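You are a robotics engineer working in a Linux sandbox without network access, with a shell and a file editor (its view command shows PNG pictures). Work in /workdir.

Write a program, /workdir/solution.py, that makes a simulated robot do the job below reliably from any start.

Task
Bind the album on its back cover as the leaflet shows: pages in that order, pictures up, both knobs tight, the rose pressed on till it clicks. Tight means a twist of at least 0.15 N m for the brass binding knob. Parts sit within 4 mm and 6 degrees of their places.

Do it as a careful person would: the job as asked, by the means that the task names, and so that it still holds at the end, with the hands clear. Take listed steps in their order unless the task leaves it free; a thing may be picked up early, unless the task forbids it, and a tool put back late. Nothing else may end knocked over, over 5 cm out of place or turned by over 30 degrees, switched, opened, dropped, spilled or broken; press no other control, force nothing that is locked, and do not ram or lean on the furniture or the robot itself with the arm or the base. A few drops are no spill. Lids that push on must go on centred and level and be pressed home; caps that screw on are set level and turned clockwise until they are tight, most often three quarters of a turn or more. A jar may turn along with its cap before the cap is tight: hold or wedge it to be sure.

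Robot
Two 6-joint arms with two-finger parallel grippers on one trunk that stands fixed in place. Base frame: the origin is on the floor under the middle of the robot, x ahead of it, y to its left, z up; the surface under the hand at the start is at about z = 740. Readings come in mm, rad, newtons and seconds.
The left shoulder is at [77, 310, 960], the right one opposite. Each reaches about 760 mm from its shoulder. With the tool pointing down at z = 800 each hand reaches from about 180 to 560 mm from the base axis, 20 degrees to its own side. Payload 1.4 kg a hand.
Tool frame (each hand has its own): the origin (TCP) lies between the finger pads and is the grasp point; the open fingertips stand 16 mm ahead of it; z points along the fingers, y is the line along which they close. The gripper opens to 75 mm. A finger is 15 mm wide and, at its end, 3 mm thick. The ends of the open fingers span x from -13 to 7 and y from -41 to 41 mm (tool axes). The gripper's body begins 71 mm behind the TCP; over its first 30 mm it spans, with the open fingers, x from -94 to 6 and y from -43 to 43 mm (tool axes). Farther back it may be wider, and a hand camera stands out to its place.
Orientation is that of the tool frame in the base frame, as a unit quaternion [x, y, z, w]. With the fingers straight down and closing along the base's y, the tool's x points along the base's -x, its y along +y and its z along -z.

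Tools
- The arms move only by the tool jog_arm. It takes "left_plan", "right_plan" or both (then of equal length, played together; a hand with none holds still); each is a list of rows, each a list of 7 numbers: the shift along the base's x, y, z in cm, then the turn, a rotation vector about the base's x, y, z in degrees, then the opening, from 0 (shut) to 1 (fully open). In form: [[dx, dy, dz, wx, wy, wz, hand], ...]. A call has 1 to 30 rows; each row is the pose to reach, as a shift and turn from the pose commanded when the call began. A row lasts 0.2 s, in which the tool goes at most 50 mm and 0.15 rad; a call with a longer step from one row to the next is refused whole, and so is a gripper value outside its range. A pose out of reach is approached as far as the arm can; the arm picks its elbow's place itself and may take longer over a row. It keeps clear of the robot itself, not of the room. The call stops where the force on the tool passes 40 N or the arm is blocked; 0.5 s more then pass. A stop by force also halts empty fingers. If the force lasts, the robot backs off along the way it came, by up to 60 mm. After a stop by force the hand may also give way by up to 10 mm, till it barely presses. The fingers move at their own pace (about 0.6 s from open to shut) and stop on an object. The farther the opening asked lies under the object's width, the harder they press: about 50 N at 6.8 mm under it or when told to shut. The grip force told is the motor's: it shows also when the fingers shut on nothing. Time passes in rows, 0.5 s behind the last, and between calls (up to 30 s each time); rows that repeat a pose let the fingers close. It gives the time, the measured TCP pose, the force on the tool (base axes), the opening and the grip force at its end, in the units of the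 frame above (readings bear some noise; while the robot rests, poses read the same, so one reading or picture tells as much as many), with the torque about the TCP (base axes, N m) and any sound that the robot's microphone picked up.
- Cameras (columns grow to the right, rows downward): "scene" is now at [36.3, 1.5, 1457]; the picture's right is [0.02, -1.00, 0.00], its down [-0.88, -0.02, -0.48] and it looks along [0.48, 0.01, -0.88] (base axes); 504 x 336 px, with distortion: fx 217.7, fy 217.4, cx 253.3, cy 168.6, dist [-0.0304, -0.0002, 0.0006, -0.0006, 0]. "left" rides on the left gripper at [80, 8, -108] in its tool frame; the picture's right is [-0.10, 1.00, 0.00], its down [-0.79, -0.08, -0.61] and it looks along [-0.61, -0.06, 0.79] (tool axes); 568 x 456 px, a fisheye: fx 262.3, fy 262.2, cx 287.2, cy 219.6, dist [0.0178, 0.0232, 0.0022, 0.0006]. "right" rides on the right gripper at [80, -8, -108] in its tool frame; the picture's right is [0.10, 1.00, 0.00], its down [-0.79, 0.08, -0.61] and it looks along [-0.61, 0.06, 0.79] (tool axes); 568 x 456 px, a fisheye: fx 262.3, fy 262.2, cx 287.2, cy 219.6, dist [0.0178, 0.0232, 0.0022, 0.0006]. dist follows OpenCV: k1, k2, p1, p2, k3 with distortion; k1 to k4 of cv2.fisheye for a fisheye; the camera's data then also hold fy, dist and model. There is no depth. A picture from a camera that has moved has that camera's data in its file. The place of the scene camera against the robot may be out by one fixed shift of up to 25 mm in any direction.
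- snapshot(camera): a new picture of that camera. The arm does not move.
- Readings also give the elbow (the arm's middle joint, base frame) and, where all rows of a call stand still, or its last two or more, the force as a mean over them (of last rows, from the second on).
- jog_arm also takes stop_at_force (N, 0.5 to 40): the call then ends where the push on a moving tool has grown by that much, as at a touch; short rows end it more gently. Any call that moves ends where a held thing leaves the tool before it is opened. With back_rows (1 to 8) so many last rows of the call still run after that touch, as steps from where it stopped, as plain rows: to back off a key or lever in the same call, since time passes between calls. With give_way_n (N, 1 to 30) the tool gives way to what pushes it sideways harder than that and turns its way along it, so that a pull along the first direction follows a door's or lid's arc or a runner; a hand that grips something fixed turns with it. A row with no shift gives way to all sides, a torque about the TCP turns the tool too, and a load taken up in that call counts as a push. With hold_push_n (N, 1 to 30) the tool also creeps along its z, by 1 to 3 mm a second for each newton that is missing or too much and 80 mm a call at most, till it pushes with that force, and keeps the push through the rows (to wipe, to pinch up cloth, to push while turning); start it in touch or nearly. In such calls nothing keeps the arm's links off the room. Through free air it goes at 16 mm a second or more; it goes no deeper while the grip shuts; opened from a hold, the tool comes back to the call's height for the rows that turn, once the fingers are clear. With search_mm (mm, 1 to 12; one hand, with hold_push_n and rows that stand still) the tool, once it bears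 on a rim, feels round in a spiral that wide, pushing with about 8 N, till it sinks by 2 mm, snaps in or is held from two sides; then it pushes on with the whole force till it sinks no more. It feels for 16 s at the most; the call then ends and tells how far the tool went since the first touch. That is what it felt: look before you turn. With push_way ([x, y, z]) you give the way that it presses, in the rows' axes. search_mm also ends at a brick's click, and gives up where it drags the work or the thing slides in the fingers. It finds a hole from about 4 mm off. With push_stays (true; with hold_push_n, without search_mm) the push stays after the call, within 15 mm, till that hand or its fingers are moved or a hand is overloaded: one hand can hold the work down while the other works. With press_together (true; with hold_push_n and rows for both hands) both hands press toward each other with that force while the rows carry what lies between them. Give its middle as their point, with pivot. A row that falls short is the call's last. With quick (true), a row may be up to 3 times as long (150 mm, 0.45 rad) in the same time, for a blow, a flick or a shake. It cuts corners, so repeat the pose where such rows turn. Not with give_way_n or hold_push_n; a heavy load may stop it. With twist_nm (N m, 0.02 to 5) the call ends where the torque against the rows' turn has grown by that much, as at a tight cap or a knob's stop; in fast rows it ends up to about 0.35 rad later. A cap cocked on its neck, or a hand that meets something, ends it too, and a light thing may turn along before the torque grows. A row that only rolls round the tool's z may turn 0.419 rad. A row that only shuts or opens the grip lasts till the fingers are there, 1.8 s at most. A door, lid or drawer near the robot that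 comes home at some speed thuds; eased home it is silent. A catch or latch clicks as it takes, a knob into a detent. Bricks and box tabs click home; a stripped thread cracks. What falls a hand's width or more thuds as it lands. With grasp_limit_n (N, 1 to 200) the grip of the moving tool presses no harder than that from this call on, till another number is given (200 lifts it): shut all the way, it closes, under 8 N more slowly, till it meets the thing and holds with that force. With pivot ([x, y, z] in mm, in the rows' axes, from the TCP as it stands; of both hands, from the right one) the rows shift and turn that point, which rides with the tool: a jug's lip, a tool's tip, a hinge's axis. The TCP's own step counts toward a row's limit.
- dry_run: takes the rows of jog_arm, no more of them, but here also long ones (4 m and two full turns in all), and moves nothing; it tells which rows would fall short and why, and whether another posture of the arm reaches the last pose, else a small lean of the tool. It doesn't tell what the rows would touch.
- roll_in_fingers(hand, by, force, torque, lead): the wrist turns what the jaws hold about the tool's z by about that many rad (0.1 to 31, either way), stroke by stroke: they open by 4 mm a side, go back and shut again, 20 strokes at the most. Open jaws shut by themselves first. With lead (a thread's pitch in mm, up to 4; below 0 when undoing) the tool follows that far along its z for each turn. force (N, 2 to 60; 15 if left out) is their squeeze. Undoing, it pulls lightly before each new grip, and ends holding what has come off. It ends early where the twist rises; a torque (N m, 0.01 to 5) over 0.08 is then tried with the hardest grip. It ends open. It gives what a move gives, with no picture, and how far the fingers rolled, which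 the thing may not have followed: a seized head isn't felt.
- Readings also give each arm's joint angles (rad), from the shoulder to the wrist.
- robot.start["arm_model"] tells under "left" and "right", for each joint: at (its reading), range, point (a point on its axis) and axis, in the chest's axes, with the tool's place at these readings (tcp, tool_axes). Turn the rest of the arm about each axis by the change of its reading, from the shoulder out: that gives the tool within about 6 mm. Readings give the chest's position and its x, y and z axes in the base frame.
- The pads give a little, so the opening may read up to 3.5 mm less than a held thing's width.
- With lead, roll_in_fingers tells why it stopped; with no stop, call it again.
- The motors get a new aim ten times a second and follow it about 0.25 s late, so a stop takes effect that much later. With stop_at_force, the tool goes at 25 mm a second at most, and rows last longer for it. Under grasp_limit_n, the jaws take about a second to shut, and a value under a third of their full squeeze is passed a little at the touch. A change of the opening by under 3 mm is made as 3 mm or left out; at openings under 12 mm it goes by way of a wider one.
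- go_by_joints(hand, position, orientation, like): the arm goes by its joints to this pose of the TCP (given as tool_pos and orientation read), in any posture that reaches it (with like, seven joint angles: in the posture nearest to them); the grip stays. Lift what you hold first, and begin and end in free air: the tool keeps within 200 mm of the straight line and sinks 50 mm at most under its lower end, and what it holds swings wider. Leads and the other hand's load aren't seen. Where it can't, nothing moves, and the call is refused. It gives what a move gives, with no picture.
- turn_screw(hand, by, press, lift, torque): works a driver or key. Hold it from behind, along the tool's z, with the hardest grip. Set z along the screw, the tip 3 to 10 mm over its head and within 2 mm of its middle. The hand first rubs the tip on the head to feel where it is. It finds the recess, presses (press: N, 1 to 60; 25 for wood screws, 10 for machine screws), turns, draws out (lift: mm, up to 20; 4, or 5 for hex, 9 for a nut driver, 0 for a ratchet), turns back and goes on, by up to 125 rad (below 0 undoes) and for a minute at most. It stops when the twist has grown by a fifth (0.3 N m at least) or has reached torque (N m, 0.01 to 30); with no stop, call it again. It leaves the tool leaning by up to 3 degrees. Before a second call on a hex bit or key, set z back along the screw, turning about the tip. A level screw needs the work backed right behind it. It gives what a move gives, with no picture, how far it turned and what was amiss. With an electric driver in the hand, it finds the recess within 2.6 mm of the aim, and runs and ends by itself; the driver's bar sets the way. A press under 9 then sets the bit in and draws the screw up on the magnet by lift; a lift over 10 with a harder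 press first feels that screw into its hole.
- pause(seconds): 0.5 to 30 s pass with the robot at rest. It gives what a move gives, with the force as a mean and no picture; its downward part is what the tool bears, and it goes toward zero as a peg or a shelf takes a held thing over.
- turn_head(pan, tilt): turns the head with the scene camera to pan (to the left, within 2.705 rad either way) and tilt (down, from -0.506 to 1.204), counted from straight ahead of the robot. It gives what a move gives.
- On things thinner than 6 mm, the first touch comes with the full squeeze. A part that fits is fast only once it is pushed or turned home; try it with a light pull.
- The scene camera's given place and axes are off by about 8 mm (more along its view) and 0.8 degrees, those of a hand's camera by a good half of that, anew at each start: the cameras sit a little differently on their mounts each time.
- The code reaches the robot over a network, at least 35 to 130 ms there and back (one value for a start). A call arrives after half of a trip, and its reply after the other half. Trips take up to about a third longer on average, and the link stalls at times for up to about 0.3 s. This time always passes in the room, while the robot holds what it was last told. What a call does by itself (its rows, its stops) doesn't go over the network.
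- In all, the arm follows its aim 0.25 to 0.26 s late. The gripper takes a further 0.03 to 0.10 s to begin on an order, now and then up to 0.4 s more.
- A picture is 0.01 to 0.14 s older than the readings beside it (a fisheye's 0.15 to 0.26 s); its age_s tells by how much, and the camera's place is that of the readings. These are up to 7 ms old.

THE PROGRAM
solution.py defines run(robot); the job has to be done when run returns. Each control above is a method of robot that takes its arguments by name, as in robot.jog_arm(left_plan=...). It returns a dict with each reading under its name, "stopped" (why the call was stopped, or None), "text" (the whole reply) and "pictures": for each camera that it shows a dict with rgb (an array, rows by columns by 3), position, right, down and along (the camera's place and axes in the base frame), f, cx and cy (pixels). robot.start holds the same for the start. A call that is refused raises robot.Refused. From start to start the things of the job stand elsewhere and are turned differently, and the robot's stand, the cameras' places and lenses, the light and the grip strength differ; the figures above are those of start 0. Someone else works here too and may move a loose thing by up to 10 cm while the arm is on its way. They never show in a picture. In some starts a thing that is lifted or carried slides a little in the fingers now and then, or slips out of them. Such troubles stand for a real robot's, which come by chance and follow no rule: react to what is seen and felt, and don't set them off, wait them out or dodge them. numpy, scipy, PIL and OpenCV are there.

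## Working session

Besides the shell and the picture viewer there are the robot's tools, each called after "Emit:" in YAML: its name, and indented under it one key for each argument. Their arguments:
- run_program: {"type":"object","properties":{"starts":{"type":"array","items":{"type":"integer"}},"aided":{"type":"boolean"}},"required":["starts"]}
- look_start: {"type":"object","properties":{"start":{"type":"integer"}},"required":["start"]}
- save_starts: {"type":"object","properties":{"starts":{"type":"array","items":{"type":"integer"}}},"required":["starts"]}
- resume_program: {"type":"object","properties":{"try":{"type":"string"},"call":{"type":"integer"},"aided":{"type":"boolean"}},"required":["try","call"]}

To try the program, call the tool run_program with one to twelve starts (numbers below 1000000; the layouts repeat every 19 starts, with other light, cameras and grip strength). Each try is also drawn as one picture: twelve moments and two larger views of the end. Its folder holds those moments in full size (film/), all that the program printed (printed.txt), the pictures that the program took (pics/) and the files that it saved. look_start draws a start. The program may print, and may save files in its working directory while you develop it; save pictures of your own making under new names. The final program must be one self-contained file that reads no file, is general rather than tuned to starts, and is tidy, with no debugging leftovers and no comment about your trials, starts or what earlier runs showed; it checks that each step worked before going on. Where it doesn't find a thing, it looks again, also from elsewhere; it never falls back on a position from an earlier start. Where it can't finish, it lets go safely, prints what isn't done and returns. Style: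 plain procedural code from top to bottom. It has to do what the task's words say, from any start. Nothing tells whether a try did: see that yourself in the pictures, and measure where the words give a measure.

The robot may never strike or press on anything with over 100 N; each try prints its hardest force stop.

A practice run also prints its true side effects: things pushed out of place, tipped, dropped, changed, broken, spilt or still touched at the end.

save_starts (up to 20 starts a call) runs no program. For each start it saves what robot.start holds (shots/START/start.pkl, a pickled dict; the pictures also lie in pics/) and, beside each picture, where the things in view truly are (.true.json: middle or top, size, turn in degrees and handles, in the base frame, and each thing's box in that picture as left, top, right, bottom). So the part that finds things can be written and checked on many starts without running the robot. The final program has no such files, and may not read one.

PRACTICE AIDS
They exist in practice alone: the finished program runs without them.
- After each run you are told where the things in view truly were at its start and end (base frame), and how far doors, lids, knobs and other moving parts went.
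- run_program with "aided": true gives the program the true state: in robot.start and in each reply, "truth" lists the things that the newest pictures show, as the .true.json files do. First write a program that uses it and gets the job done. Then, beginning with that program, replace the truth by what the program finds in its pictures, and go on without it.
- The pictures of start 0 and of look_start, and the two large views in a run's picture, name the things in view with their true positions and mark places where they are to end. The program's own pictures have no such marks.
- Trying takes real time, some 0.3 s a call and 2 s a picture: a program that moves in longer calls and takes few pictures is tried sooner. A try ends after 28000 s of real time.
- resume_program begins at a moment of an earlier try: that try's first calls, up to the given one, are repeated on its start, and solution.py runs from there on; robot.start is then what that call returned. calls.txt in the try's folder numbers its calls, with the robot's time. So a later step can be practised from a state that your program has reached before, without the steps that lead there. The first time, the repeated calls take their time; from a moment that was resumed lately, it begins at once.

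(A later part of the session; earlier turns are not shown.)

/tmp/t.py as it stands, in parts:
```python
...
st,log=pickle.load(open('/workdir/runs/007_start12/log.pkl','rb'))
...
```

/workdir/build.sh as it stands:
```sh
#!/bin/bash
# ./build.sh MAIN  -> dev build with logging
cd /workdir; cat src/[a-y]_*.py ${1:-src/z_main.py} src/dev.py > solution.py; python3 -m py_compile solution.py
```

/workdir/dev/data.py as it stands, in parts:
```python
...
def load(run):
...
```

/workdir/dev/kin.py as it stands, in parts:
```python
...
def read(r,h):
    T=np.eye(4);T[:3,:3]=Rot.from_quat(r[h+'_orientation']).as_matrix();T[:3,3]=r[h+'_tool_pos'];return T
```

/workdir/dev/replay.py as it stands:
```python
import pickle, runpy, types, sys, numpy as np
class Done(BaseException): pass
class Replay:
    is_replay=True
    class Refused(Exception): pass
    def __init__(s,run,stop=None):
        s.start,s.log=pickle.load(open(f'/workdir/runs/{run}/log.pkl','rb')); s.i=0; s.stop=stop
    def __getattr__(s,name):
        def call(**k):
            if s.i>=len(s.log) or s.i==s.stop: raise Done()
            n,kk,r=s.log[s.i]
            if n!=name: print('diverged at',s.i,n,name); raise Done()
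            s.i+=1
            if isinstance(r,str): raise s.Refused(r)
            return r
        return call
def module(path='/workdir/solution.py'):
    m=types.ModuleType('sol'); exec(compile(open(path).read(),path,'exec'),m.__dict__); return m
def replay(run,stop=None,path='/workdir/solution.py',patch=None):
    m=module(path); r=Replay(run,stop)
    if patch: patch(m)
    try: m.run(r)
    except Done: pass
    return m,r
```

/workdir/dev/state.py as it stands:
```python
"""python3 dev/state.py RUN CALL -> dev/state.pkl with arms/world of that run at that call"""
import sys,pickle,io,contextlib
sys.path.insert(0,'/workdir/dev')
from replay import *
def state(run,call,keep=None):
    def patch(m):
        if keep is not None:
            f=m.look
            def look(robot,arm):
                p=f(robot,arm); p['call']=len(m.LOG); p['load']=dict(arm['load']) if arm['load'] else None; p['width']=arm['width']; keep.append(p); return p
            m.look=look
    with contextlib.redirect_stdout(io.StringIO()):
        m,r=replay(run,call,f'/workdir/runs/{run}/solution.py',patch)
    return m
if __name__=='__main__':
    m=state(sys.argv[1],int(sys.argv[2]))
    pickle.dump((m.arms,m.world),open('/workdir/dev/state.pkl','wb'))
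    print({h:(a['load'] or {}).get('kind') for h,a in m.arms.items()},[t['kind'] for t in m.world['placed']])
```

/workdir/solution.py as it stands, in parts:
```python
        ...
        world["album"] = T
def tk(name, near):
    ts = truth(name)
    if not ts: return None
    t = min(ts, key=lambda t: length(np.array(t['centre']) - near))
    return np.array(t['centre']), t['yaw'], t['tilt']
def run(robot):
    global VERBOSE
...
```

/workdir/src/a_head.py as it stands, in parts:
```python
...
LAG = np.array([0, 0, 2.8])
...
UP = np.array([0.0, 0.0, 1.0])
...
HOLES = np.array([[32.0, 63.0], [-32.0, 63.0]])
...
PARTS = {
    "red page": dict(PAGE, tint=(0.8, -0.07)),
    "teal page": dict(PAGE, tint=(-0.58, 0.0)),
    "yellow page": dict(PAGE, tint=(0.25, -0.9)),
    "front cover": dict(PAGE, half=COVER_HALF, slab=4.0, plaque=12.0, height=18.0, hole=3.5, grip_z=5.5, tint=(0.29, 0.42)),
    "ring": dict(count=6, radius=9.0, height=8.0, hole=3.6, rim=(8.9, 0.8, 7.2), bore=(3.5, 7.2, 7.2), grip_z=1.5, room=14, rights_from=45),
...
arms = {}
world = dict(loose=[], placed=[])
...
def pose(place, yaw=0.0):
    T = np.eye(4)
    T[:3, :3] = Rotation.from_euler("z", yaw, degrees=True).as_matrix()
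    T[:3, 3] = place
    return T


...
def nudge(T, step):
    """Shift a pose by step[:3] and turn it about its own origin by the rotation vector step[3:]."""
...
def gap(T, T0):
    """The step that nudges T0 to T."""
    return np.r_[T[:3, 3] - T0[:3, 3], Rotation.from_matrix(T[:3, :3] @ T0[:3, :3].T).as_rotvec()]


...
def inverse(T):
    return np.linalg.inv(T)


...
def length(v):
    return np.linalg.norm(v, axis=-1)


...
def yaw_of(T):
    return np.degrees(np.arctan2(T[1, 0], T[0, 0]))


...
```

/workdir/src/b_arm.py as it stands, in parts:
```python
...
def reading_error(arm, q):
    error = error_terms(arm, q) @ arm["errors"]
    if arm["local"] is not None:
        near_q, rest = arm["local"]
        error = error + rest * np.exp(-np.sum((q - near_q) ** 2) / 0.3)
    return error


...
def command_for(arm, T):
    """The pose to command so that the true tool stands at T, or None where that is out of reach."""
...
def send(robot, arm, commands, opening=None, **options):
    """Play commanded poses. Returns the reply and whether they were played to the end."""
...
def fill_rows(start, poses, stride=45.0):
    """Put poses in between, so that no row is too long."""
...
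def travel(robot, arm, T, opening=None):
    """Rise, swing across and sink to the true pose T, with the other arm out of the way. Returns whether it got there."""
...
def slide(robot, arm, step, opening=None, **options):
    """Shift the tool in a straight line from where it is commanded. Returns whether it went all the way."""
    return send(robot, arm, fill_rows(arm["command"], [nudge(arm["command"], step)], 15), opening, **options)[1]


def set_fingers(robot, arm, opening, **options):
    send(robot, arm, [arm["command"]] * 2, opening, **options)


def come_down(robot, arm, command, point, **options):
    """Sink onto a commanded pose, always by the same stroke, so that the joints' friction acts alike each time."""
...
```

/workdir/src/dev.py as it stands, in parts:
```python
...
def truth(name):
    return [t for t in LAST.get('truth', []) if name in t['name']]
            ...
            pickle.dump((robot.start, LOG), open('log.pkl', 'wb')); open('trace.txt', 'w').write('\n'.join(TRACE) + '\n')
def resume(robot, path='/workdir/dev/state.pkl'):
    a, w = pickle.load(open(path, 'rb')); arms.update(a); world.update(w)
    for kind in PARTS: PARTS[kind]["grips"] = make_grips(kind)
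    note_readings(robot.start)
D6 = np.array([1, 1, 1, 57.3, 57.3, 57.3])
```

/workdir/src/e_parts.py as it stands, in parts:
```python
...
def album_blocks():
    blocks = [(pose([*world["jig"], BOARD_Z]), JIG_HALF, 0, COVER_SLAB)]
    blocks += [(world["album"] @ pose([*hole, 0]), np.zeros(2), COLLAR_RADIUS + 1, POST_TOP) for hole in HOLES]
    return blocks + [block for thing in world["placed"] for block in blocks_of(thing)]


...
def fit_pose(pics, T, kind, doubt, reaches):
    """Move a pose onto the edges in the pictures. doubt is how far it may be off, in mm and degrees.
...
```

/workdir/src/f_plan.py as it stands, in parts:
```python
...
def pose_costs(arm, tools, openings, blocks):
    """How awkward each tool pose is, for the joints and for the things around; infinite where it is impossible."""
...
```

View /workdir/pics/a.png

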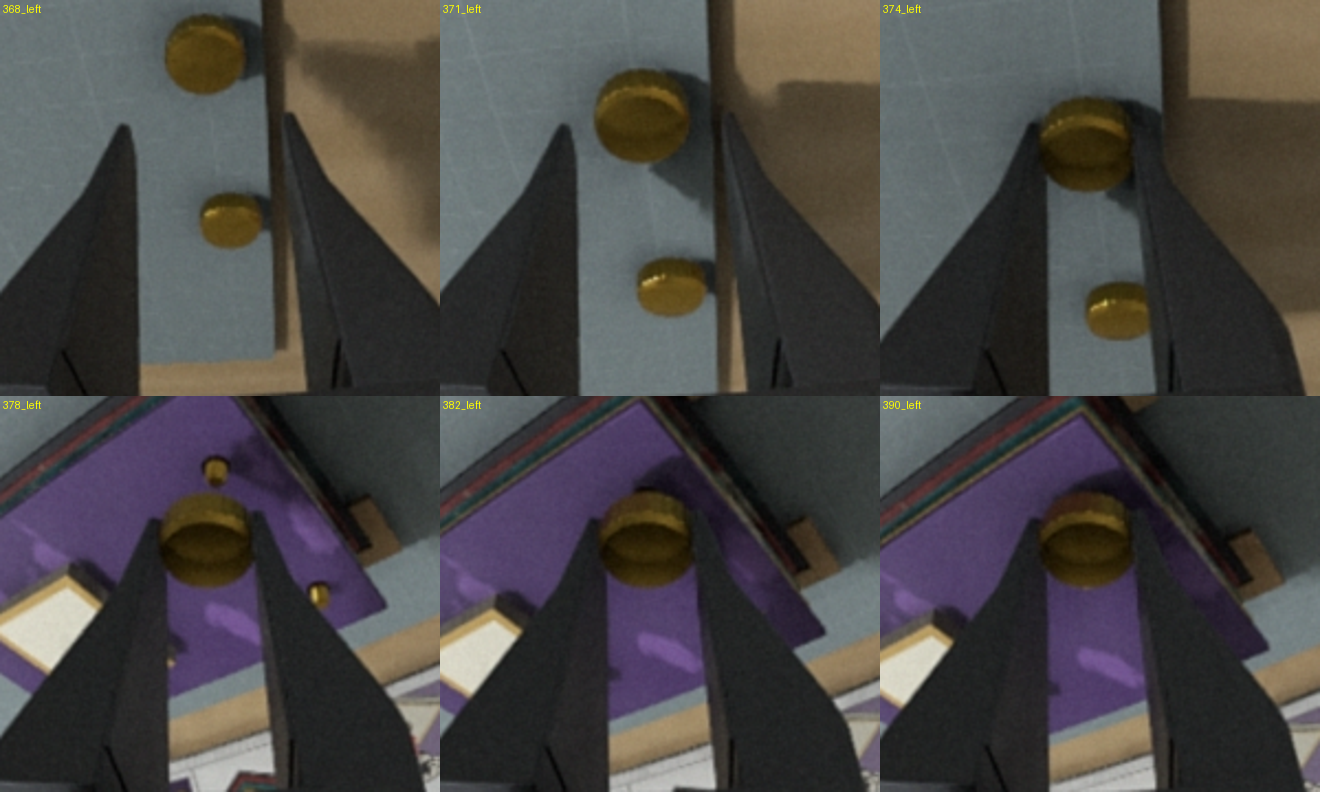

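```bash
cd /workdir
python3 - <<'E'
import re
s=open('dev/state.py').read()
s=s.replace("open('/workdir/dev/state.pkl','wb')","open(f'/workdir/dev/state_{sys.argv[1]}_{sys.argv[2]}.pkl','wb')")
open('dev/state.py','w').write(s)
s=open('src/dev.py').read()
s=s.replace("def resume(robot, path='/workdir/dev/state.pkl'):\n    a, w = pickle.load(open(path, 'rb'))","def resume(robot, name):\n    a, w = pickle.load(open(f'/workdir/dev/state_{name}.pkl', 'rb'))")
s+='''def tk(name, near):
    ts = truth(name)
    if not ts: return None
    t = min(ts, key=lambda t: length(np.array(t['centre']) - near))
    return np.array(t['centre']), t['yaw'], t['tilt']
'''
open('src/dev.py','w').write(s)
E
python3 dev/state.py 014_start11 326; python3 dev/state.py 016_start11 23
cat > dev/main_probe.py <<'E'
def run(robot):
    resume(robot, '016_start11_23')
    arm = arms['left']; thing = arm['load']
    print(np.degrees(arm['limits']).T)
    goal = world['album'] @ pose([*HOLES[1], 41])
    grip = inverse(thing['in_hand'])
    yaw0 = yaw_of(thing['pose'])
    def tool(a, h): return pose(goal[:3, 3] + h * UP, yaw0 + a) @ grip
    angles = np.arange(-180, 181, 10)
    print(pose_costs(arm, np.array([tool(a, 3) for a in angles]), np.full(len(angles), 35.), album_blocks()[:1] + album_blocks()[3:]).round(1))
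    h = 5.7
    def turn(a0, a1, h, opening, **o):
        n = int(abs(a1 - a0) / 8) + 1
        rows = [command_for(arm, nudge(tool(a, h), -LAG)) for a in np.linspace(a0, a1, n + 1)]
        return send(robot, arm, fill_rows(arm['command'], rows), opening, **o)
    a = 0
    for k in range(9):
        r, ok = turn(a, -60, h - 3, 0, twist_nm=0.3)
        pic = look(robot, arm)
        T, share = fit_pose([pic], nudge(goal, h * UP), 'knob', [1, 1, 2, .1, .1, .1], (4, 3, 2, 2))
        print(k, ok, 'tool', gap(pic['tool'], tool(-60, h)) * D6, 'knob', T[:3, 3] - goal[:3, 3], round(share, 2), arm['force'], arm['moment'], arm['width'], tk('knob', goal[:3, 3]))
        if not ok: print(r['text'][:400]); break
        h = T[2, 3] - goal[2, 3]
        turn(-60, -60, h, 0)
        set_fingers(robot, arm, 34)
        turn(-60, 60, h, 34)
        set_fingers(robot, arm, 0)
        a = 60
E
./build.sh dev/main_probe.py
```

```text
{'left': None, 'right': None} ['red page', 'ring', 'ring', 'teal page', 'ring', 'ring', 'yellow page', 'ring', 'ring', 'front cover']
{'left': 'knob', 'right': None} ['red page', 'ring', 'ring', 'teal page', 'ring', 'ring', 'yellow page', 'ring', 'ring', 'front cover']
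```

Emit:
resume_program:
  try: "016_start11"
  call: 349
  aided: true

```text
start 11: the program ran to its end; ended at 553 s after 54 calls; force stops 0; side effects: album knob1 is still touched; picture: runs/017_start11/film.png
truly, at the start (base frame, mm): red album page middle [545.0, -70.0, 753.0], turned -90.0 degrees; wooden spacer ring middle [335.0, 125.0, 752.0], turned -53.0 degrees; wooden spacer ring middle [394.0, 249.0, 752.0], turned 126.0 degrees; teal album page middle [395.0, 370.0, 753.0], turned -90.0 degrees; wooden spacer ring middle [349.0, 222.0, 752.0], turned 14.0 degrees; wooden spacer ring middle [367.0, 35.0, 752.0], turned 33.0 degrees; yellow album page middle [545.0, 370.0, 753.0], turned -90.0 degrees; wooden spacer ring middle [496.0, 35.0, 752.0], turned 91.0 degrees; wooden spacer ring middle [434.0, 257.0, 752.0], turned 111.0 degrees; purple front cover middle [395.0, -70.0, 757.0], turned -90.0 degrees; brass binding knob middle [406.0, 551.0, 754.0], turned 85.0 degrees; brass binding knob middle [487.0, 553.0, 754.0], turned -86.0 degrees; white cover rose middle [408.0, -200.0, 758.0], turned -83.0 degrees; album project board middle [455.0, 150.0, 746.0], turned -90.0 degrees; back cover middle [500.0, 150.0, 772.0], turned -90.0 degrees
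truly, at the end (base frame, mm): red album page middle [501.0, 149.0, 757.0], turned -91.0 degrees; teal album page middle [501.0, 149.0, 768.0], turned -91.0 degrees; yellow album page middle [501.0, 150.0, 779.0], turned -91.0 degrees; purple front cover middle [501.0, 149.0, 793.0], turned -89.0 degrees; brass binding knob middle [469.0, 213.0, 798.0], turned 126.0 degrees; white cover rose middle [408.0, -200.0, 758.0], turned -83.0 degrees; album project board middle [455.0, 150.0, 746.0], turned -90.0 degrees; back cover middle [500.0, 150.0, 772.0], turned -91.0 degrees; album leaflet middle [771.0, 147.0, 873.0], turned -89.0 degrees
[[-148.  -88.    2.  -88.    2. -118.]
 [ 173.  118.  175.   88.  178.  118.]]
[inf inf inf inf inf inf inf inf inf 2.9 2.5 2.5 2.5 2.5 2.5 2.5 2.5 2.5 2.5 2.5 2.5 2.5 2.5 2.5 2.5 2.5 2.5 2.5 2.5 2.5 2.5 2.9 inf inf inf inf inf]
0 True tool [ 0.32  0.52 -0.09  0.45  0.05  1.47] knob [0.21 1.48 5.83] 1.0 [ 1.9 -1.9  4.4] [ 0.    0.17 -0.02] 23.8 (array([467., 213., 801.]), -4.0, 0)
1 True tool [ 0.18  2.98 -5.47  0.69  0.31  1.05] knob [0.14 2.14 5.46] 0.97 [-2.4 -0.4  2.1] [-0.07 -0.38  0.04] 23.8 (array([467., 214., 800.]), -124.0, 0)
2 True tool [ 1.71  2.79 -4.91  0.56  0.34  1.06] knob [1.49 1.83 5.67] 1.0 [0.9 0.3 0. ] [ 0.02 -0.17  0.02] 23.9 (array([469., 213., 800.]), 118.0, 0)
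3 True tool [ 1.28  3.46 -4.89  0.48 -0.25  0.7 ] knob [1.06 1.64 5.14] 1.0 [0.2 0.7 0.8] [-0.03  0.18  0.04] 23.9 (array([469., 213., 800.]), -1.0, 0)
4 True tool [ 1.49  3.7  -4.12  0.92  0.07  0.8 ] knob [1.33 1.81 4.82] 1.0 [-1.4  0.   1.6] [-0.08  0.05  0.03] 23.9 (array([469., 213., 799.]), -120.0, 0)
5 True tool [ 0.96  3.83 -4.88  0.87 -0.02  0.86] knob [0.73 1.72 3.95] 1.0 [1.4 0.4 2.1] [-0.07  0.09  0.04] 23.9 (array([468., 213., 799.]), 121.0, 0)
6 True tool [ 1.57  3.49 -4.36  0.88  0.37  1.42] knob [1.26 2.01 4.18] 1.0 [-0.4  0.4  2.4] [-0.04 -0.37  0.01] 23.9 (array([469., 214., 799.]), 3.0, 0)
7 True tool [ 1.41  2.71 -4.46  0.39  0.07  0.97] knob [1.27 1.62 3.62] 1.0 [-0.5 -0.5  1.2] [0.05 0.14 0.04] 23.8 (array([469., 213., 798.]), -115.0, 0)
8 True tool [ 1.2   3.69 -4.18  0.91  0.19  1.33] knob [0.98 1.82 3.09] 1.0 [-0.5  0.4  1.9] [-0.06 -0.18  0.06] 23.8 (array([469., 214., 798.]), 127.0, 0)
```

```bash
cd /workdir; ls runs | tail -4; tail -3 runs/017_start11/calls.txt
python3 dev/state.py 017_start11 54; python3 - <<'E'
import pickle
s,L=pickle.load(open('/workdir/runs/017_start11/log.pkl','rb'))
print(L[6][2]['text'][:900]); print(L[6][2].keys())
E
```

```text
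014_start11
015_start1
016_start11
017_start11
401 547.5 s jog_arm
402 551.7 s jog_arm
403 552.9 s jog_arm
{'left': 'knob', 'right': None} ['red page', 'ring', 'ring', 'teal page', 'ring', 'ring', 'yellow page', 'ring', 'ring', 'front cover']
t: 461.0
left_tool_pos: [470.8, 213.5, 806.8]
left_orientation: [0.722, 0.692, -0.019, 0.013]
left_force: [-2.4, -0.4, 2.1]
left_moment: [-0.07, -0.38, 0.04]
left_gripper_width: 23.8
left_gripper_force: 51.9
left_joint angles: [0.291, 0.745, 0.0, 1.497, 0.895, 1.525, -1.321]
left_elbow: [250.9, 243.1, 1154.2]
right_tool_pos: [257.0, -428.2, 962.8]
right_orientation: [0.189, 0.982, -0.008, -0.019]
right_force: [0.2, -0.1, 0.1]
right_moment: [-0.02, 0.01, 0.03]
right_gripper_width: 75.0
right_gripper_force: 0.1
right_joint angles: [-0.531, 0.054, 0.0, 1.845, 1.272, 1.599, -0.15]
right_elbow: [90.1, -317.0, 1223.8]
left joints allow a turn about the tool's z of: [0.698, -3.491]
chest position: [-0.1, 0.1, 959.9]
chest axes: [[1.0, 0.0, 0.0001], [0.0, 1.0, 0.0], [-0.0001, 0.0, 1.0]]
head pan, tilt: [0.15, 1.0]
dict_keys(['stopped', 'text', 't', 'left_tool_pos', 'left_orientation', 'left_force', 'left_moment', 'left_gripper_width', 'left_gripper_force', 'left_joint angles', 'left_elbow', 'right_tool_pos', 'right_orientation', 'right_force', 'right_moment', 'right_gripper_width', 'right_gripper_force', 'right_joint angles', 'right_elbow', "left joints allow a turn about the tool's z of", 'chest position', 'chest axes', 'head pan, tilt', 'truth', 'pictures'])
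```

```bash
cd /workdir; cat > dev/main_probe.py <<'E'
def run(robot):
    resume(robot, '017_start11_54')
    arm = arms['left']; thing = arm['load']
    goal = world['album'] @ pose([*HOLES[1], 41])
    grip = inverse(thing['in_hand'])
    yaw0 = yaw_of(thing['pose'])
    def tool(a, h): return pose(goal[:3, 3] + h * UP, yaw0 + a) @ grip
    h = 3.1
    def turn(a0, a1, h, opening, **o):
        n = int(abs(a1 - a0) / 8) + 1
        rows = [command_for(arm, nudge(tool(a, h), -LAG)) for a in np.linspace(a0, a1, n + 1)]
        return send(robot, arm, fill_rows(arm['command'], rows), opening, **o)
    a = 60
    for k in range(9):
        r, ok = turn(a, -80, h, 0, twist_nm=0.25)
        pic = look(robot, arm)
        T, share = fit_pose([pic], nudge(goal, h * UP), 'knob', [1, 1, 2, .1, .1, .1], (4, 3, 2, 2))
        print(k, ok, 'tool', gap(pic['tool'], tool(-80, h)) * D6, 'knob', T[:3, 3] - goal[:3, 3], round(share, 2), arm['force'], arm['moment'], arm['width'], tk('knob', goal[:3, 3]), tk('back', goal[:3, 3]))
        if not ok: print(r['stopped']); break
        h = T[2, 3] - goal[2, 3]
        set_fingers(robot, arm, 34)
        turn(-80, 120, h, 34)
        set_fingers(robot, arm, 0)
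        a = 120
E
./build.sh dev/main_probe.py
```

```text
(no output)
```

Emit:
resume_program:
  try: "017_start11"
  call: 403
  aided: true

```text
start 11: the program ran to its end; ended at 646 s after 32 calls; force stops 0; side effects: album knob1 is still touched; picture: runs/018_start11/film.png
truly, at the start (base frame, mm): red album page middle [545.0, -70.0, 753.0], turned -90.0 degrees; wooden spacer ring middle [335.0, 125.0, 752.0], turned -53.0 degrees; wooden spacer ring middle [394.0, 249.0, 752.0], turned 126.0 degrees; teal album page middle [395.0, 370.0, 753.0], turned -90.0 degrees; wooden spacer ring middle [349.0, 222.0, 752.0], turned 14.0 degrees; wooden spacer ring middle [367.0, 35.0, 752.0], turned 33.0 degrees; yellow album page middle [545.0, 370.0, 753.0], turned -90.0 degrees; wooden spacer ring middle [496.0, 35.0, 752.0], turned 91.0 degrees; wooden spacer ring middle [434.0, 257.0, 752.0], turned 111.0 degrees; purple front cover middle [395.0, -70.0, 757.0], turned -90.0 degrees; brass binding knob middle [406.0, 551.0, 754.0], turned 85.0 degrees; brass binding knob middle [487.0, 553.0, 754.0], turned -86.0 degrees; white cover rose middle [408.0, -200.0, 758.0], turned -83.0 degrees; album project board middle [455.0, 150.0, 746.0], turned -90.0 degrees; back cover middle [500.0, 150.0, 772.0], turned -90.0 degrees
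truly, at the end (base frame, mm): red album page middle [501.0, 150.0, 757.0], turned -90.0 degrees; teal album page middle [501.0, 149.0, 768.0], turned -90.0 degrees; yellow album page middle [500.0, 150.0, 779.0], turned -91.0 degrees; purple front cover middle [503.0, 151.0, 794.0], turned -88.0 degrees; brass binding knob middle [468.0, 213.0, 795.0], turned 34.0 degrees; brass binding knob middle [487.0, 553.0, 754.0], turned -86.0 degrees; white cover rose middle [408.0, -200.0, 758.0], turned -83.0 degrees; album project board middle [455.0, 150.0, 746.0], turned -90.0 degrees; back cover middle [500.0, 151.0, 772.0], turned -89.0 degrees; album leaflet middle [771.0, 147.0, 873.0], turned -89.0 degrees
0 True tool [ 2.34  3.12 -3.7   0.81 -0.1   1.53] knob [1.16 1.09 2.22] 0.93 [ 1.2 -1.   0.4] [ 0.03 -0.19  0.02] 23.8 (array([469., 213., 798.]), -12.0, 0) (array([500., 150., 772.]), -91.0, 0)
1 True tool [ 0.64 -0.97 -2.67 -0.21 -0.04  0.89] knob [1.13 1.32 1.67] 1.0 [ 1.4 -0.8  0.2] [0.1  0.15 0.08] 23.3 (array([469., 214., 797.]), 148.0, 0) (array([500., 150., 772.]), -91.0, 0)
2 True tool [-0.13 -0.37 -2.06  0.29  0.27  1.41] knob [0.11 0.95 0.5 ] 0.9 [-0.4  0.3  1.9] [ 0.04 -0.25  0.06] 23.8 (array([468., 214., 796.]), -51.0, 0) (array([499., 151., 772.]), -90.0, 0)
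3 True tool [-1.03 -3.64 -0.72 -0.62  0.57  0.8 ] knob [ 0.29  0.47 -0.46] 0.88 [ 1.7 -1.6  1.1] [-0.02 -0.08  0.08] 23.3 (array([468., 214., 796.]), 112.0, 0) (array([500., 151., 772.]), -90.0, 0)
4 True tool [-1.05 -4.65  0.19 -1.02  0.12  0.74] knob [ 0.57  0.6  -0.47] 0.97 [ 2.5 -0.7  2.1] [0.05 0.26 0.1 ] 23.3 (array([468., 214., 795.]), -89.0, 0) (array([500., 150., 772.]), -90.0, 0)
5 True tool [ 3.67 10.69 -0.1   2.24 -0.71  1.76] knob [ 0.45  0.61 -1.23] 0.88 [1.3 0.6 1.5] [0.11 0.09 0.08] 23.8 (array([468., 214., 795.]), 75.0, 0) (array([500., 151., 772.]), -90.0, 0)
6 False tool [ -7.18  -8.41   1.05   1.28   2.88 157.74] knob [0.01 0.16 0.29] 0.97 [ 0.1 -0.4 -2.3] [ 0.07  0.09 -0.04] 23.2 (array([468., 213., 795.]), 34.0, 0) (array([500., 151., 772.]), -89.0, 0)
stopped in row 8 (left hand): the torque grew by the amount asked; the commanded pose is now the measured one
```

```bash
cd /workdir
python3 dev/state.py 018_start11 32; tail -1 runs/018_start11/calls.txt
cat > dev/main_probe.py <<'E'
def run(robot):
    resume(robot, '018_start11_32')
    arm = arms['left']; thing = arm['load']
    goal = world['album'] @ pose([*HOLES[1], 41])
    arm['command'] = arm['read']
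    pivot = goal[:3, 3] - reading_error(arm, arm['q'])[:3]
    c0 = arm['command']
    for a in (-2, -4, -6, -8, -10, -12, -15, -18, -21, -25, -30, -35, -40, -50, -60):
        T = pose(pivot, a) @ pose(-pivot) @ c0
        r, ok = send(robot, arm, fill_rows(arm['command'], [T, T, T]), 0)
        s = [ln for ln in r['text'].split('\n') if 'sound' in ln or 'heard' in ln or 'micro' in ln]
        print(a, 'read %.1f' % np.degrees(gap(arm['read'], c0)[5]), arm['moment'], arm['force'], s)
        if a in (-6, -12, -21, -35, -60):
            look(robot, arm); print('   ', tk('knob', goal[:3, 3]), tk('back', goal[:3, 3]), tk('front', goal[:3, 3]))
E
./build.sh dev/main_probe.py
```

```text
{'left': 'knob', 'right': None} ['red page', 'ring', 'ring', 'teal page', 'ring', 'ring', 'yellow page', 'ring', 'ring', 'front cover']
435 645.8 s snapshot
```

Emit:
resume_program:
  try: "018_start11"
  call: 435
  aided: true

```text
start 11: the program ran to its end; ended at 667 s after 20 calls; force stops 0; side effects: album front is still touched; album knob1 is still touched; picture: runs/019_start11/film.png
truly, at the start (base frame, mm): red album page middle [545.0, -70.0, 753.0], turned -90.0 degrees; wooden spacer ring middle [335.0, 125.0, 752.0], turned -53.0 degrees; wooden spacer ring middle [394.0, 249.0, 752.0], turned 126.0 degrees; teal album page middle [395.0, 370.0, 753.0], turned -90.0 degrees; wooden spacer ring middle [349.0, 222.0, 752.0], turned 14.0 degrees; wooden spacer ring middle [367.0, 35.0, 752.0], turned 33.0 degrees; yellow album page middle [545.0, 370.0, 753.0], turned -90.0 degrees; wooden spacer ring middle [496.0, 35.0, 752.0], turned 91.0 degrees; wooden spacer ring middle [434.0, 257.0, 752.0], turned 111.0 degrees; purple front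 cover middle [395.0, -70.0, 757.0], turned -90.0 degrees; brass binding knob middle [406.0, 551.0, 754.0], turned 85.0 degrees; brass binding knob middle [487.0, 553.0, 754.0], turned -86.0 degrees; white cover rose middle [408.0, -200.0, 758.0], turned -83.0 degrees; album project board middle [455.0, 150.0, 746.0], turned -90.0 degrees; back cover middle [500.0, 150.0, 772.0], turned -90.0 degrees
truly, at the end (base frame, mm): red album page middle [501.0, 150.0, 758.0], turned -91.0 degrees; teal album page middle [501.0, 149.0, 769.0], turned -91.0 degrees; yellow album page middle [499.0, 150.0, 780.0], turned -92.0 degrees; purple front cover middle [500.0, 149.0, 795.0], turned -90.0 degrees; brass binding knob middle [468.0, 214.0, 795.0], turned -19.0 degrees; white cover rose middle [408.0, -200.0, 758.0], turned -83.0 degrees; album project board middle [455.0, 150.0, 746.0], turned -90.0 degrees; back cover middle [500.0, 150.0, 773.0], turned -91.0 degrees; album leaflet middle [771.0, 147.0, 873.0], turned -89.0 degrees
-2 read -0.1 [ 0.01 -0.01  0.01] [-0.83 -0.33 -0.29] []
-4 read -1.2 [0.1  0.08 0.2 ] [-0.16 -0.31  0.04] []
-6 read -2.8 [0.1  0.16 0.24] [ 0.44 -1.2   0.3 ] []
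    (array([468., 213., 795.]), 31.0, 0) (array([499., 150., 772.]), -90.0, 0) (array([502., 150., 794.]), -89.0, 0)
-8 read -4.7 [0.12 0.15 0.23] [ 0.41 -0.84  0.22] []
-10 read -6.5 [0.1  0.13 0.28] [ 1.12 -1.41  0.19] []
-12 read -8.6 [0.03 0.09 0.31] [ 0.48 -1.47 -0.92] []
    (array([469., 213., 795.]), 27.0, 0) (array([500., 150., 772.]), -91.0, 0) (array([503., 150., 794.]), -89.0, 0)
-15 read -11.3 [-0.06 -0.02  0.34] [-1.03 -0.51 -0.07] []
-18 read -14.3 [-0.04  0.03  0.35] [-0.6  -0.48  0.19] []
-21 read -19.0 [0.03 0.15 0.02] [-0.41 -0.72  0.05] []
    (array([469., 214., 795.]), 20.0, 0) (array([500., 150., 772.]), -91.0, 0) (array([503., 150., 794.]), -89.0, 0)
-25 read -23.0 [0.13 0.11 0.01] [ 0.   -0.95 -0.23] []
-30 read -28.2 [0.06 0.15 0.09] [ 0.11 -0.51 -0.32] []
-35 read -33.1 [0.02 0.14 0.08] [ 0.47 -0.28  0.53] []
    (array([469., 214., 795.]), 6.0, 0) (array([500., 150., 772.]), -91.0, 0) (array([502., 150., 794.]), -90.0, 0)
-40 read -38.2 [0.09 0.14 0.03] [ 1.08 -0.72 -0.03] []
-50 read -47.9 [-0.01  0.14  0.06] [-0.05 -0.4   0.45] []
-60 read -58.3 [0.04 0.16 0.1 ] [ 0.7  -0.73  0.46] []
    (array([468., 214., 795.]), -19.0, 1) (array([500., 150., 773.]), -91.0, 1) (array([500., 149., 795.]), -90.0, 1)
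```

```bash
cd /workdir; python3 - <<'E'
import pickle
s,L=pickle.load(open('/workdir/runs/019_start11/log.pkl','rb'))
base=set(L[0][2].keys())
for i,(n,k,r) in enumerate(L):
    if n=='jog_arm':
        ex=set(r.keys())-base
        if ex: print(i,{e:r[e] for e in ex})
print(L[10][2]['text'])
s,L=pickle.load(open('/workdir/runs/018_start11/log.pkl','rb'))
print(L[-2][2]['text'][:420])
E
```

```text
t: 657.8
left_tool_pos: [457.2, 206.5, 804.1]
left_orientation: [-0.222, 0.974, 0.02, 0.031]
left_force: [0.1, -1.3, -0.4]
left_mean force: [-0.41, -0.72, 0.05]
left_moment: [0.03, 0.15, 0.02]
left_gripper_width: 23.2
left_gripper_force: 51.4
left_joint angles: [0.192, 0.764, 0.0, 1.468, 0.866, 1.632, 0.639]
left_elbow: [258.7, 260.9, 1150.1]
right_tool_pos: [256.9, -428.1, 962.9]
right_orientation: [0.189, 0.982, -0.008, -0.019]
right_force: [-0.1, 0.2, -0.4]
right_mean force: [-0.09, -0.2, -0.1]
right_moment: [-0.02, 0.01, 0.01]
right_gripper_width: 75.0
right_gripper_force: 0.2
right_joint angles: [-0.531, 0.054, 0.0, 1.845, 1.274, 1.597, -0.15]
right_elbow: [90.1, -317.0, 1223.8]
left joints allow a turn about the tool's z of: [2.793, -1.396]
chest position: [-0.0, 0.1, 959.9]
chest axes: [[1.0, 0.0, 0.0], [0.0, 1.0, 0.0], [0.0, 0.0, 1.0]]
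head pan, tilt: [0.15, 1.0]
t: 645.6
left_tool_pos: [459.1, 204.4, 804.2]
left_orientation: [-0.381, 0.924, 0.029, 0.028]
left_force: [0.1, -0.4, -2.3]
left_moment: [0.07, 0.09, -0.04]
left_gripper_width: 23.2
left_gripper_force: 51.8
left_joint angles: [0.178, 0.759, 0.0, 1.48, 0.888, 1.649, 0.962]
left_elbow: [257.9, 264.0, 1152.2]
right_tool_pos: [256.9, -428.4, 962.9]
right_orientation: [0.189, 0.982, -0.008, -0.019]
right_force: [0.2, 1.1,
```

```bash
cd /workdir; grep -il "crack\|click" runs/019_start11/*.txt; cat > dev/main_probe.py <<'E'
def run(robot):
    resume(robot, '017_start11_54')
    arm = arms['left']; thing = arm['load']
    goal = world['album'] @ pose([*HOLES[1], 41])
    grip = PARTS['knob']['grips'][0, 8]
    a0 = yaw_of(arm['read']) - yaw_of(grip) - 60
    def tool(a, h): return pose(goal[:3, 3] + (h + 3) * UP, a0 + a) @ grip
    h = 3.1; offset = np.zeros(3)
    def turn(a0, a1, h, opening, stride=8, **o):
        n = int(abs(a1 - a0) / stride) + 1
        rows = [nudge(command_for(arm, tool(a, h)), offset) for a in np.linspace(a0, a1, n + 1)]
        return send(robot, arm, fill_rows(arm['command'], rows), opening, **o)
    set_fingers(robot, arm, 36)
    a = 60
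    for k in range(9):
        turn(a, 120, h, 36)
        pic = look(robot, arm)
        miss = gap(tool(120, h), pic['tool'])
        offset = offset + 0.7 * miss[:3]
        turn(120, 120, h, 36)
        set_fingers(robot, arm, 0)
        r, ok = turn(120, -80, h - 0.5, 0, 8 if h > 1.5 else 3, twist_nm=0.1)
        m = arm['moment']; f = arm['force']
        pic = look(robot, arm)
        T, share = fit_pose([pic], nudge(goal, h * UP), 'knob', [1, 1, 2, .1, .1, .1], (4, 3, 2, 2))
        print(k, ok, 'miss', miss[:3], 'end', gap(pic['tool'], tool(-80, h)) * D6, 'knob', T[:3, 3] - goal[:3, 3], f, m, tk('knob', goal[:3, 3]), tk('front', goal[:3, 3]))
        if not ok: break
        h = max(0, T[2, 3] - goal[2, 3])
        set_fingers(robot, arm, 36)
        a = -80
    pivot = goal[:3, 3] - reading_error(arm, arm['q'])[:3]
    c0 = arm['command']
    for a in (-2, -4, -6, -8, -10, -12, -15, -18, -21, -25, -30, -35, -40):
        T = pose(pivot, a) @ pose(-pivot) @ c0
        r, ok = send(robot, arm, fill_rows(arm['command'], [T, T, T]), 0)
        s = [ln for ln in r['text'].split('\n') if not ln.startswith(('left', 'right', 't:', 'chest', 'head'))]
        print(a, 'read %.1f' % np.degrees(gap(arm['read'], c0)[5]), arm['moment'], arm['force'], s)
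        if a in (-6, -12, -21, -40):
            look(robot, arm); print('   ', tk('knob', goal[:3, 3]), tk('back', goal[:3, 3]), tk('front', goal[:3, 3]))
E
./build.sh dev/main_probe.py
```

```text
(no output)
```

Emit:
resume_program:
  try: "017_start11"
  call: 403
  aided: true

```text
start 11: the program ran to its end; ended at 706 s after 66 calls; force stops 0; side effects: album knob1 is still touched; picture: runs/020_start11/film.png
truly, at the start (base frame, mm): red album page middle [545.0, -70.0, 753.0], turned -90.0 degrees; wooden spacer ring middle [335.0, 125.0, 752.0], turned -53.0 degrees; wooden spacer ring middle [394.0, 249.0, 752.0], turned 126.0 degrees; teal album page middle [395.0, 370.0, 753.0], turned -90.0 degrees; wooden spacer ring middle [349.0, 222.0, 752.0], turned 14.0 degrees; wooden spacer ring middle [367.0, 35.0, 752.0], turned 33.0 degrees; yellow album page middle [545.0, 370.0, 753.0], turned -90.0 degrees; wooden spacer ring middle [496.0, 35.0, 752.0], turned 91.0 degrees; wooden spacer ring middle [434.0, 257.0, 752.0], turned 111.0 degrees; purple front cover middle [395.0, -70.0, 757.0], turned -90.0 degrees; brass binding knob middle [406.0, 551.0, 754.0], turned 85.0 degrees; brass binding knob middle [487.0, 553.0, 754.0], turned -86.0 degrees; white cover rose middle [408.0, -200.0, 758.0], turned -83.0 degrees; album project board middle [455.0, 150.0, 746.0], turned -90.0 degrees; back cover middle [500.0, 150.0, 772.0], turned -90.0 degrees
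truly, at the end (base frame, mm): red album page middle [501.0, 150.0, 758.0], turned -91.0 degrees; teal album page middle [500.0, 149.0, 769.0], turned -91.0 degrees; yellow album page middle [500.0, 150.0, 779.0], turned -92.0 degrees; purple front cover middle [498.0, 150.0, 794.0], turned -93.0 degrees; brass binding knob middle [469.0, 214.0, 795.0], turned 22.0 degrees; white cover rose middle [408.0, -200.0, 758.0], turned -83.0 degrees; back cover middle [500.0, 150.0, 773.0], turned -91.0 degrees; album project board middle [455.0, 150.0, 746.0], turned -90.0 degrees; album leaflet middle [771.0, 147.0, 873.0], turned -89.0 degrees
0 True miss [-0.37  1.59  2.34] end [-0.02  1.94 -2.24  0.33  0.35  1.12] knob [-0.23  1.49  1.93] [-0.6  0.5  0.4] [-0.08 -0.23  0.  ] (array([467., 214., 797.]), -71.0, 0) (array([498., 152., 794.]), -90.0, 0)
1 True miss [-0.83  0.29  0.65] end [ 0.26  2.69 -1.24  0.34  0.34  1.28] knob [-0.3   1.4   1.31] [ 0.5 -0.1 -0.2] [-0.08 -0.15  0.  ] (array([467., 214., 797.]), 90.0, 0) (array([498., 152., 794.]), -90.0, 0)
2 True miss [-0.03  0.17 -0.38] end [-0.42  1.9  -0.05  0.01  0.09  0.82] knob [-0.51  1.45  0.84] [ 1.5 -0.4  0.5] [0.01 0.13 0.04] (array([467., 214., 796.]), -109.0, 0) (array([498., 152., 794.]), -90.0, 0)
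3 True miss [-0.18  0.8  -0.04] end [ 0.12  2.55 -0.54  0.27  0.06  0.93] knob [-0.55  1.07 -0.17] [ 0.4 -0.4  0.9] [0.01 0.11 0.04] (array([467., 214., 796.]), 52.0, 0) (array([498., 152., 794.]), -90.0, 0)
4 True miss [0.1  0.3  0.73] end [ 0.34  2.88 -1.28  0.23  0.27  0.96] knob [-0.44  1.1  -0.78] [3.3 0.3 0. ] [-0.01  0.13  0.02] (array([467., 214., 795.]), -148.0, 0) (array([498., 152., 794.]), -90.0, 0)
5 False miss [ 1.09 -0.87  0.32] end [-0.47  1.79  0.02  0.2   0.44 35.36] knob [ 0.07  1.19 -0.86] [-1.1 -0.6  0.5] [ 0.07 -0.18 -0.06] (array([467., 214., 795.]), 48.0, 0) (array([498., 151., 794.]), -92.0, 0)
-2 read -0.8 [ 0.07 -0.17  0.07] [-0.48 -0.76  1.58] []
-4 read -2.4 [ 0.04 -0.08  0.16] [ 0.49 -0.9   0.89] []
-6 read -4.3 [-0.01 -0.09  0.12] [-0.39 -0.63  2.78] []
    (array([467., 214., 795.]), 44.0, 0) (array([499., 151., 772.]), -90.0, 0) (array([498., 151., 794.]), -92.0, 0)
-8 read -6.2 [-0.02 -0.1   0.1 ] [-0.45 -0.65  1.21] []
-10 read -8.5 [-0.02 -0.01  0.09] [-0.02  0.05  0.61] []
-12 read -10.7 [-0.02  0.01  0.07] [ 0.63 -0.08  0.14] []
    (array([468., 214., 795.]), 42.0, 0) (array([499., 151., 772.]), -90.0, 0) (array([497., 151., 794.]), -92.0, 0)
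-15 read -13.2 [ 0.01 -0.02  0.16] [ 0.21 -0.25  0.57] []
-18 read -16.3 [-0.02 -0.04  0.16] [ 0.82 -1.07  0.98] []
-21 read -18.9 [0.02 0.14 0.19] [ 1.12 -0.12 -0.02] []
    (array([468., 214., 795.]), 37.0, 0) (array([499., 151., 772.]), -90.0, 0) (array([497., 151., 794.]), -92.0, 0)
-25 read -22.7 [0.01 0.12 0.26] [ 1.3  -0.44  0.12] []
-30 read -27.6 [-0.02  0.14  0.31] [ 1.3  -0.41  0.17] []
-35 read -32.0 [0.   0.06 0.32] [ 0.81 -0.19  0.26] []
-40 read -36.8 [-0.01  0.1   0.41] [ 0.7  -0.41  0.73] []
    (array([469., 214., 795.]), 22.0, 0) (array([500., 150., 773.]), -91.0, 0) (array([498., 150., 794.]), -93.0, 0)
```

```bash
cd /workdir; python3 dev/state.py 020_start11 66; tail -1 runs/020_start11/calls.txt; cat > dev/main_probe.py <<'E'
def run(robot):
    resume(robot, '020_start11_66')
    arm = arms['left']; thing = arm['load']
    goal = world['album'] @ pose([*HOLES[1], 41])
    pivot = goal[:3, 3] - reading_error(arm, arm['q'])[:3]
    c0 = arm['command']
    for a in (0, -3, -6, -9, -12, -15, -20, -25, -30):
        T = pose(pivot, a) @ pose(-pivot) @ c0
        r, ok = send(robot, arm, fill_rows(arm['command'], [T, T, T]), 0)
        s = [ln for ln in r['text'].split('\n') if not ln.startswith(('left', 'right', 't:', 'chest', 'head'))]
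        print(a, 'read %.1f' % np.degrees(gap(arm['read'], c0)[5]), arm['moment'], arm['force'], arm['width'], s)
        if a in (-3, -9, -15, -30):
            look(robot, arm); print('   ', tk('knob', goal[:3, 3]), tk('back', goal[:3, 3]), tk('front', goal[:3, 3]))
    set_fingers(robot, arm, 36)
    slide(robot, arm, 40 * UP)
    look(robot, arm)
E
./build.sh dev/main_probe.py
```

```text
{'left': 'knob', 'right': None} ['red page', 'ring', 'ring', 'teal page', 'ring', 'ring', 'yellow page', 'ring', 'ring', 'front cover']
469 706.0 s snapshot
```

Emit:
resume_program:
  try: "020_start11"
  call: 469
  aided: true

```text
start 11: the program ran to its end; ended at 720 s after 16 calls; force stops 0; side effects: none; picture: runs/021_start11/film.png
truly, at the start (base frame, mm): red album page middle [545.0, -70.0, 753.0], turned -90.0 degrees; wooden spacer ring middle [335.0, 125.0, 752.0], turned -53.0 degrees; wooden spacer ring middle [394.0, 249.0, 752.0], turned 126.0 degrees; teal album page middle [395.0, 370.0, 753.0], turned -90.0 degrees; wooden spacer ring middle [349.0, 222.0, 752.0], turned 14.0 degrees; wooden spacer ring middle [367.0, 35.0, 752.0], turned 33.0 degrees; yellow album page middle [545.0, 370.0, 753.0], turned -90.0 degrees; wooden spacer ring middle [496.0, 35.0, 752.0], turned 91.0 degrees; wooden spacer ring middle [434.0, 257.0, 752.0], turned 111.0 degrees; purple front cover middle [395.0, -70.0, 757.0], turned -90.0 degrees; brass binding knob middle [406.0, 551.0, 754.0], turned 85.0 degrees; brass binding knob middle [487.0, 553.0, 754.0], turned -86.0 degrees; white cover rose middle [408.0, -200.0, 758.0], turned -83.0 degrees; album project board middle [455.0, 150.0, 746.0], turned -90.0 degrees; back cover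 middle [500.0, 150.0, 772.0], turned -90.0 degrees
truly, at the end (base frame, mm): red album page middle [501.0, 149.0, 757.0], turned -91.0 degrees; teal album page middle [500.0, 149.0, 768.0], turned -91.0 degrees; yellow album page middle [500.0, 150.0, 779.0], turned -92.0 degrees; purple front cover middle [498.0, 150.0, 794.0], turned -93.0 degrees; brass binding knob middle [469.0, 214.0, 795.0], turned 13.0 degrees; white cover rose middle [408.0, -200.0, 758.0], turned -83.0 degrees; back cover middle [500.0, 150.0, 772.0], turned -91.0 degrees; album project board middle [455.0, 150.0, 746.0], turned -90.0 degrees; album leaflet middle [771.0, 147.0, 873.0], turned -89.0 degrees
0 read 3.1 [0.04 0.09 0.31] [ 0.99 -0.55  0.65] 23.2 []
-3 read 0.2 [0.03 0.12 0.43] [ 0.83 -0.59  0.12] 23.3 []
    (array([469., 214., 795.]), 19.0, 0) (array([500., 150., 773.]), -91.0, 0) (array([498., 150., 794.]), -93.0, 0)
-6 read -2.7 [0.03 0.12 0.47] [ 0.59 -0.47 -0.09] 23.3 []
-9 read -5.3 [0.06 0.12 0.47] [ 0.83 -0.57  0.56] 23.4 []
    (array([469., 214., 795.]), 16.0, 0) (array([500., 150., 773.]), -91.0, 0) (array([498., 150., 794.]), -93.0, 0)
-12 read -8.3 [0.   0.07 0.5 ] [ 0.3  -0.51  0.4 ] 23.4 []
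-15 read -9.3 [0.   0.05 0.44] [1.11 0.05 0.46] 23.5 []
    (array([469., 214., 795.]), 14.0, 0) (array([500., 150., 772.]), -91.0, 0) (array([498., 150., 794.]), -93.0, 0)
-20 read -9.5 [-0.08  0.04  0.4 ] [ 0.5  0.3 -0.1] 23.5 []
-25 read -9.9 [-0.1  -0.01  0.41] [0.7 1.2 0.4] 23.5 []
-30 read -10.0 [-0.09  0.01  0.41] [ 1.1  0.  -0.1] 23.5 []
    (array([469., 214., 795.]), 13.0, 0) (array([500., 150., 772.]), -91.0, 0) (array([498., 150., 794.]), -93.0, 0)
```

```bash
cd /workdir
python3 dev/state.py 021_start11 16; tail -1 runs/021_start11/calls.txt; cat > dev/main_probe.py <<'E'
def run(robot):
    resume(robot, '021_start11_16')
    arm = arms['left']; arm['load'] = None
    goal = world['album'] @ pose([*HOLES[1], 41])
    grip = PARTS['knob']['grips'][0, 8]
    a0 = yaw_of(arm['read']) - yaw_of(grip) + 190
    def tool(a): return pose(goal[:3, 3] + 3 * UP, a0 + a) @ grip
    travel(robot, arm, nudge(tool(0), 20 * UP), 36)
    look(robot, arm)
    come_down(robot, arm, command_for(arm, nudge(tool(0), -LAG)), [0, 0, 16])
    pic = look(robot, arm); print(gap(pic['tool'], tool(0)) * D6)
    set_fingers(robot, arm, 0)
    offset = gap(arm['command'], command_for(arm, tool(0)))[:3]
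    for a in (-3, -6, -10, -15, -20, -30, -40, -55, -70, -90, -110, -130, -150):
        T = nudge(command_for(arm, tool(a)), offset)
        r, ok = send(robot, arm, fill_rows(arm['command'], [T, T, T]), 0)
        s = [ln for ln in r['text'].split('\n') if not ln.startswith(('left', 'right', 't:', 'chest', 'head'))]
        print(a, 'lag %.1f' % np.degrees(gap(arm['read'], T)[5]), arm['moment'], arm['force'], arm['width'], s)
        if a in (-3, -20, -55, -90, -150):
            look(robot, arm); print('   ', tk('knob', goal[:3, 3]), tk('back', goal[:3, 3]), tk('front', goal[:3, 3]))
    set_fingers(robot, arm, 36)
    slide(robot, arm, 40 * UP)
    look(robot, arm)
E
./build.sh dev/main_probe.py
```

```text
{'left': 'knob', 'right': None} ['red page', 'ring', 'ring', 'teal page', 'ring', 'ring', 'yellow page', 'ring', 'ring', 'front cover']
485 720.3 s snapshot
```

Emit:
resume_program:
  try: "021_start11"
  call: 485
  aided: true

```text
start 11: the program ran to its end; ended at 756 s after 27 calls; force stops 0; side effects: none; picture: runs/022_start11/film.png
truly, at the start (base frame, mm): red album page middle [545.0, -70.0, 753.0], turned -90.0 degrees; wooden spacer ring middle [335.0, 125.0, 752.0], turned -53.0 degrees; wooden spacer ring middle [394.0, 249.0, 752.0], turned 126.0 degrees; teal album page middle [395.0, 370.0, 753.0], turned -90.0 degrees; wooden spacer ring middle [349.0, 222.0, 752.0], turned 14.0 degrees; wooden spacer ring middle [367.0, 35.0, 752.0], turned 33.0 degrees; yellow album page middle [545.0, 370.0, 753.0], turned -90.0 degrees; wooden spacer ring middle [496.0, 35.0, 752.0], turned 91.0 degrees; wooden spacer ring middle [434.0, 257.0, 752.0], turned 111.0 degrees; purple front cover middle [395.0, -70.0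, 757.0], turned -90.0 degrees; brass binding knob middle [406.0, 551.0, 754.0], turned 85.0 degrees; brass binding knob middle [487.0, 553.0, 754.0], turned -86.0 degrees; white cover rose middle [408.0, -200.0, 758.0], turned -83.0 degrees; album project board middle [455.0, 150.0, 746.0], turned -90.0 degrees; back cover middle [500.0, 150.0, 772.0], turned -90.0 degrees
truly, at the end (base frame, mm): red album page middle [501.0, 150.0, 759.0], turned -90.0 degrees; teal album page middle [501.0, 150.0, 770.0], turned -90.0 degrees; yellow album page middle [500.0, 151.0, 781.0], turned -91.0 degrees; purple front cover middle [498.0, 150.0, 796.0], turned -92.0 degrees; brass binding knob middle [468.0, 213.0, 798.0], turned 14.0 degrees; white cover rose middle [408.0, -200.0, 758.0], turned -83.0 degrees; back cover middle [500.0, 151.0, 774.0], turned -90.0 degrees; album project board middle [455.0, 150.0, 746.0], turned -90.0 degrees; album leaflet middle [771.0, 147.0, 873.0], turned -89.0 degrees
[-0.78 -8.21  1.05  0.   -0.78 -3.59]
-3 lag -3.6 [ 0.04  0.01 -0.07] [-0.96 -0.5   0.8 ] 22.7 []
    (array([469., 213., 795.]), 14.0, 0) (array([501., 150., 772.]), -90.0, 0) (array([499., 149., 794.]), -92.0, 0)
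-6 lag -3.6 [ 0.01  0.02 -0.01] [ 0.03 -0.29  1.28] 22.3 []
-10 lag -3.1 [-0.02 -0.03  0.08] [-0.82 -0.31  0.49] 21.8 []
-15 lag -2.5 [-0.03 -0.01  0.13] [-1.68 -0.43  0.5 ] 21.6 []
[12 739s] STOPPED stopped in row 3 (left hand): the held thing left the tool; the commanded pose is now the 
-20 lag -3.3 [-0.01 -0.01  0.01] [-2.05 -1.16  1.2 ] 0.0 ['stopped in row 3 (left hand): the held thing left the tool; the commanded pose is now the measured one']
    (array([469., 214., 795.]), 14.0, 0) (array([501., 151., 772.]), -90.0, 0) (array([499., 151., 794.]), -92.0, 0)
-30 lag -0.0 [0.02 0.02 0.04] [-4.32 -1.61  2.34] 0.0 []
-40 lag -0.2 [ 0.   -0.03  0.  ] [-2.7  -1.54  2.44] 0.0 []
-55 lag -0.2 [0.01 0.03 0.  ] [-2.54 -1.07  1.54] 0.0 []
    (array([469., 214., 795.]), 14.0, 0) (array([501., 151., 772.]), -90.0, 0) (array([499., 151., 794.]), -92.0, 0)
-70 lag 0.3 [ 0.    0.05 -0.03] [-3.   -0.71  1.56] 0.0 []
-90 lag 0.9 [ 0.01 -0.03 -0.02] [-2.65 -0.76  3.37] 0.0 []
    (array([469., 214., 795.]), 14.0, 0) (array([501., 151., 772.]), -90.0, 0) (array([499., 151., 794.]), -92.0, 0)
-110 lag 0.7 [ 0.    0.02 -0.02] [-2.12 -0.6   3.41] 0.0 []
-130 lag 1.0 [ 0.    0.02 -0.05] [-2.35  0.06  2.67] 0.0 []
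-150 lag 1.0 [-0.01  0.01  0.01] [-1.88 -0.5   2.36] 0.0 []
    (array([469., 214., 795.]), 14.0, 0) (array([501., 151., 772.]), -90.0, 0) (array([499., 151., 794.]), -92.0, 0)
```

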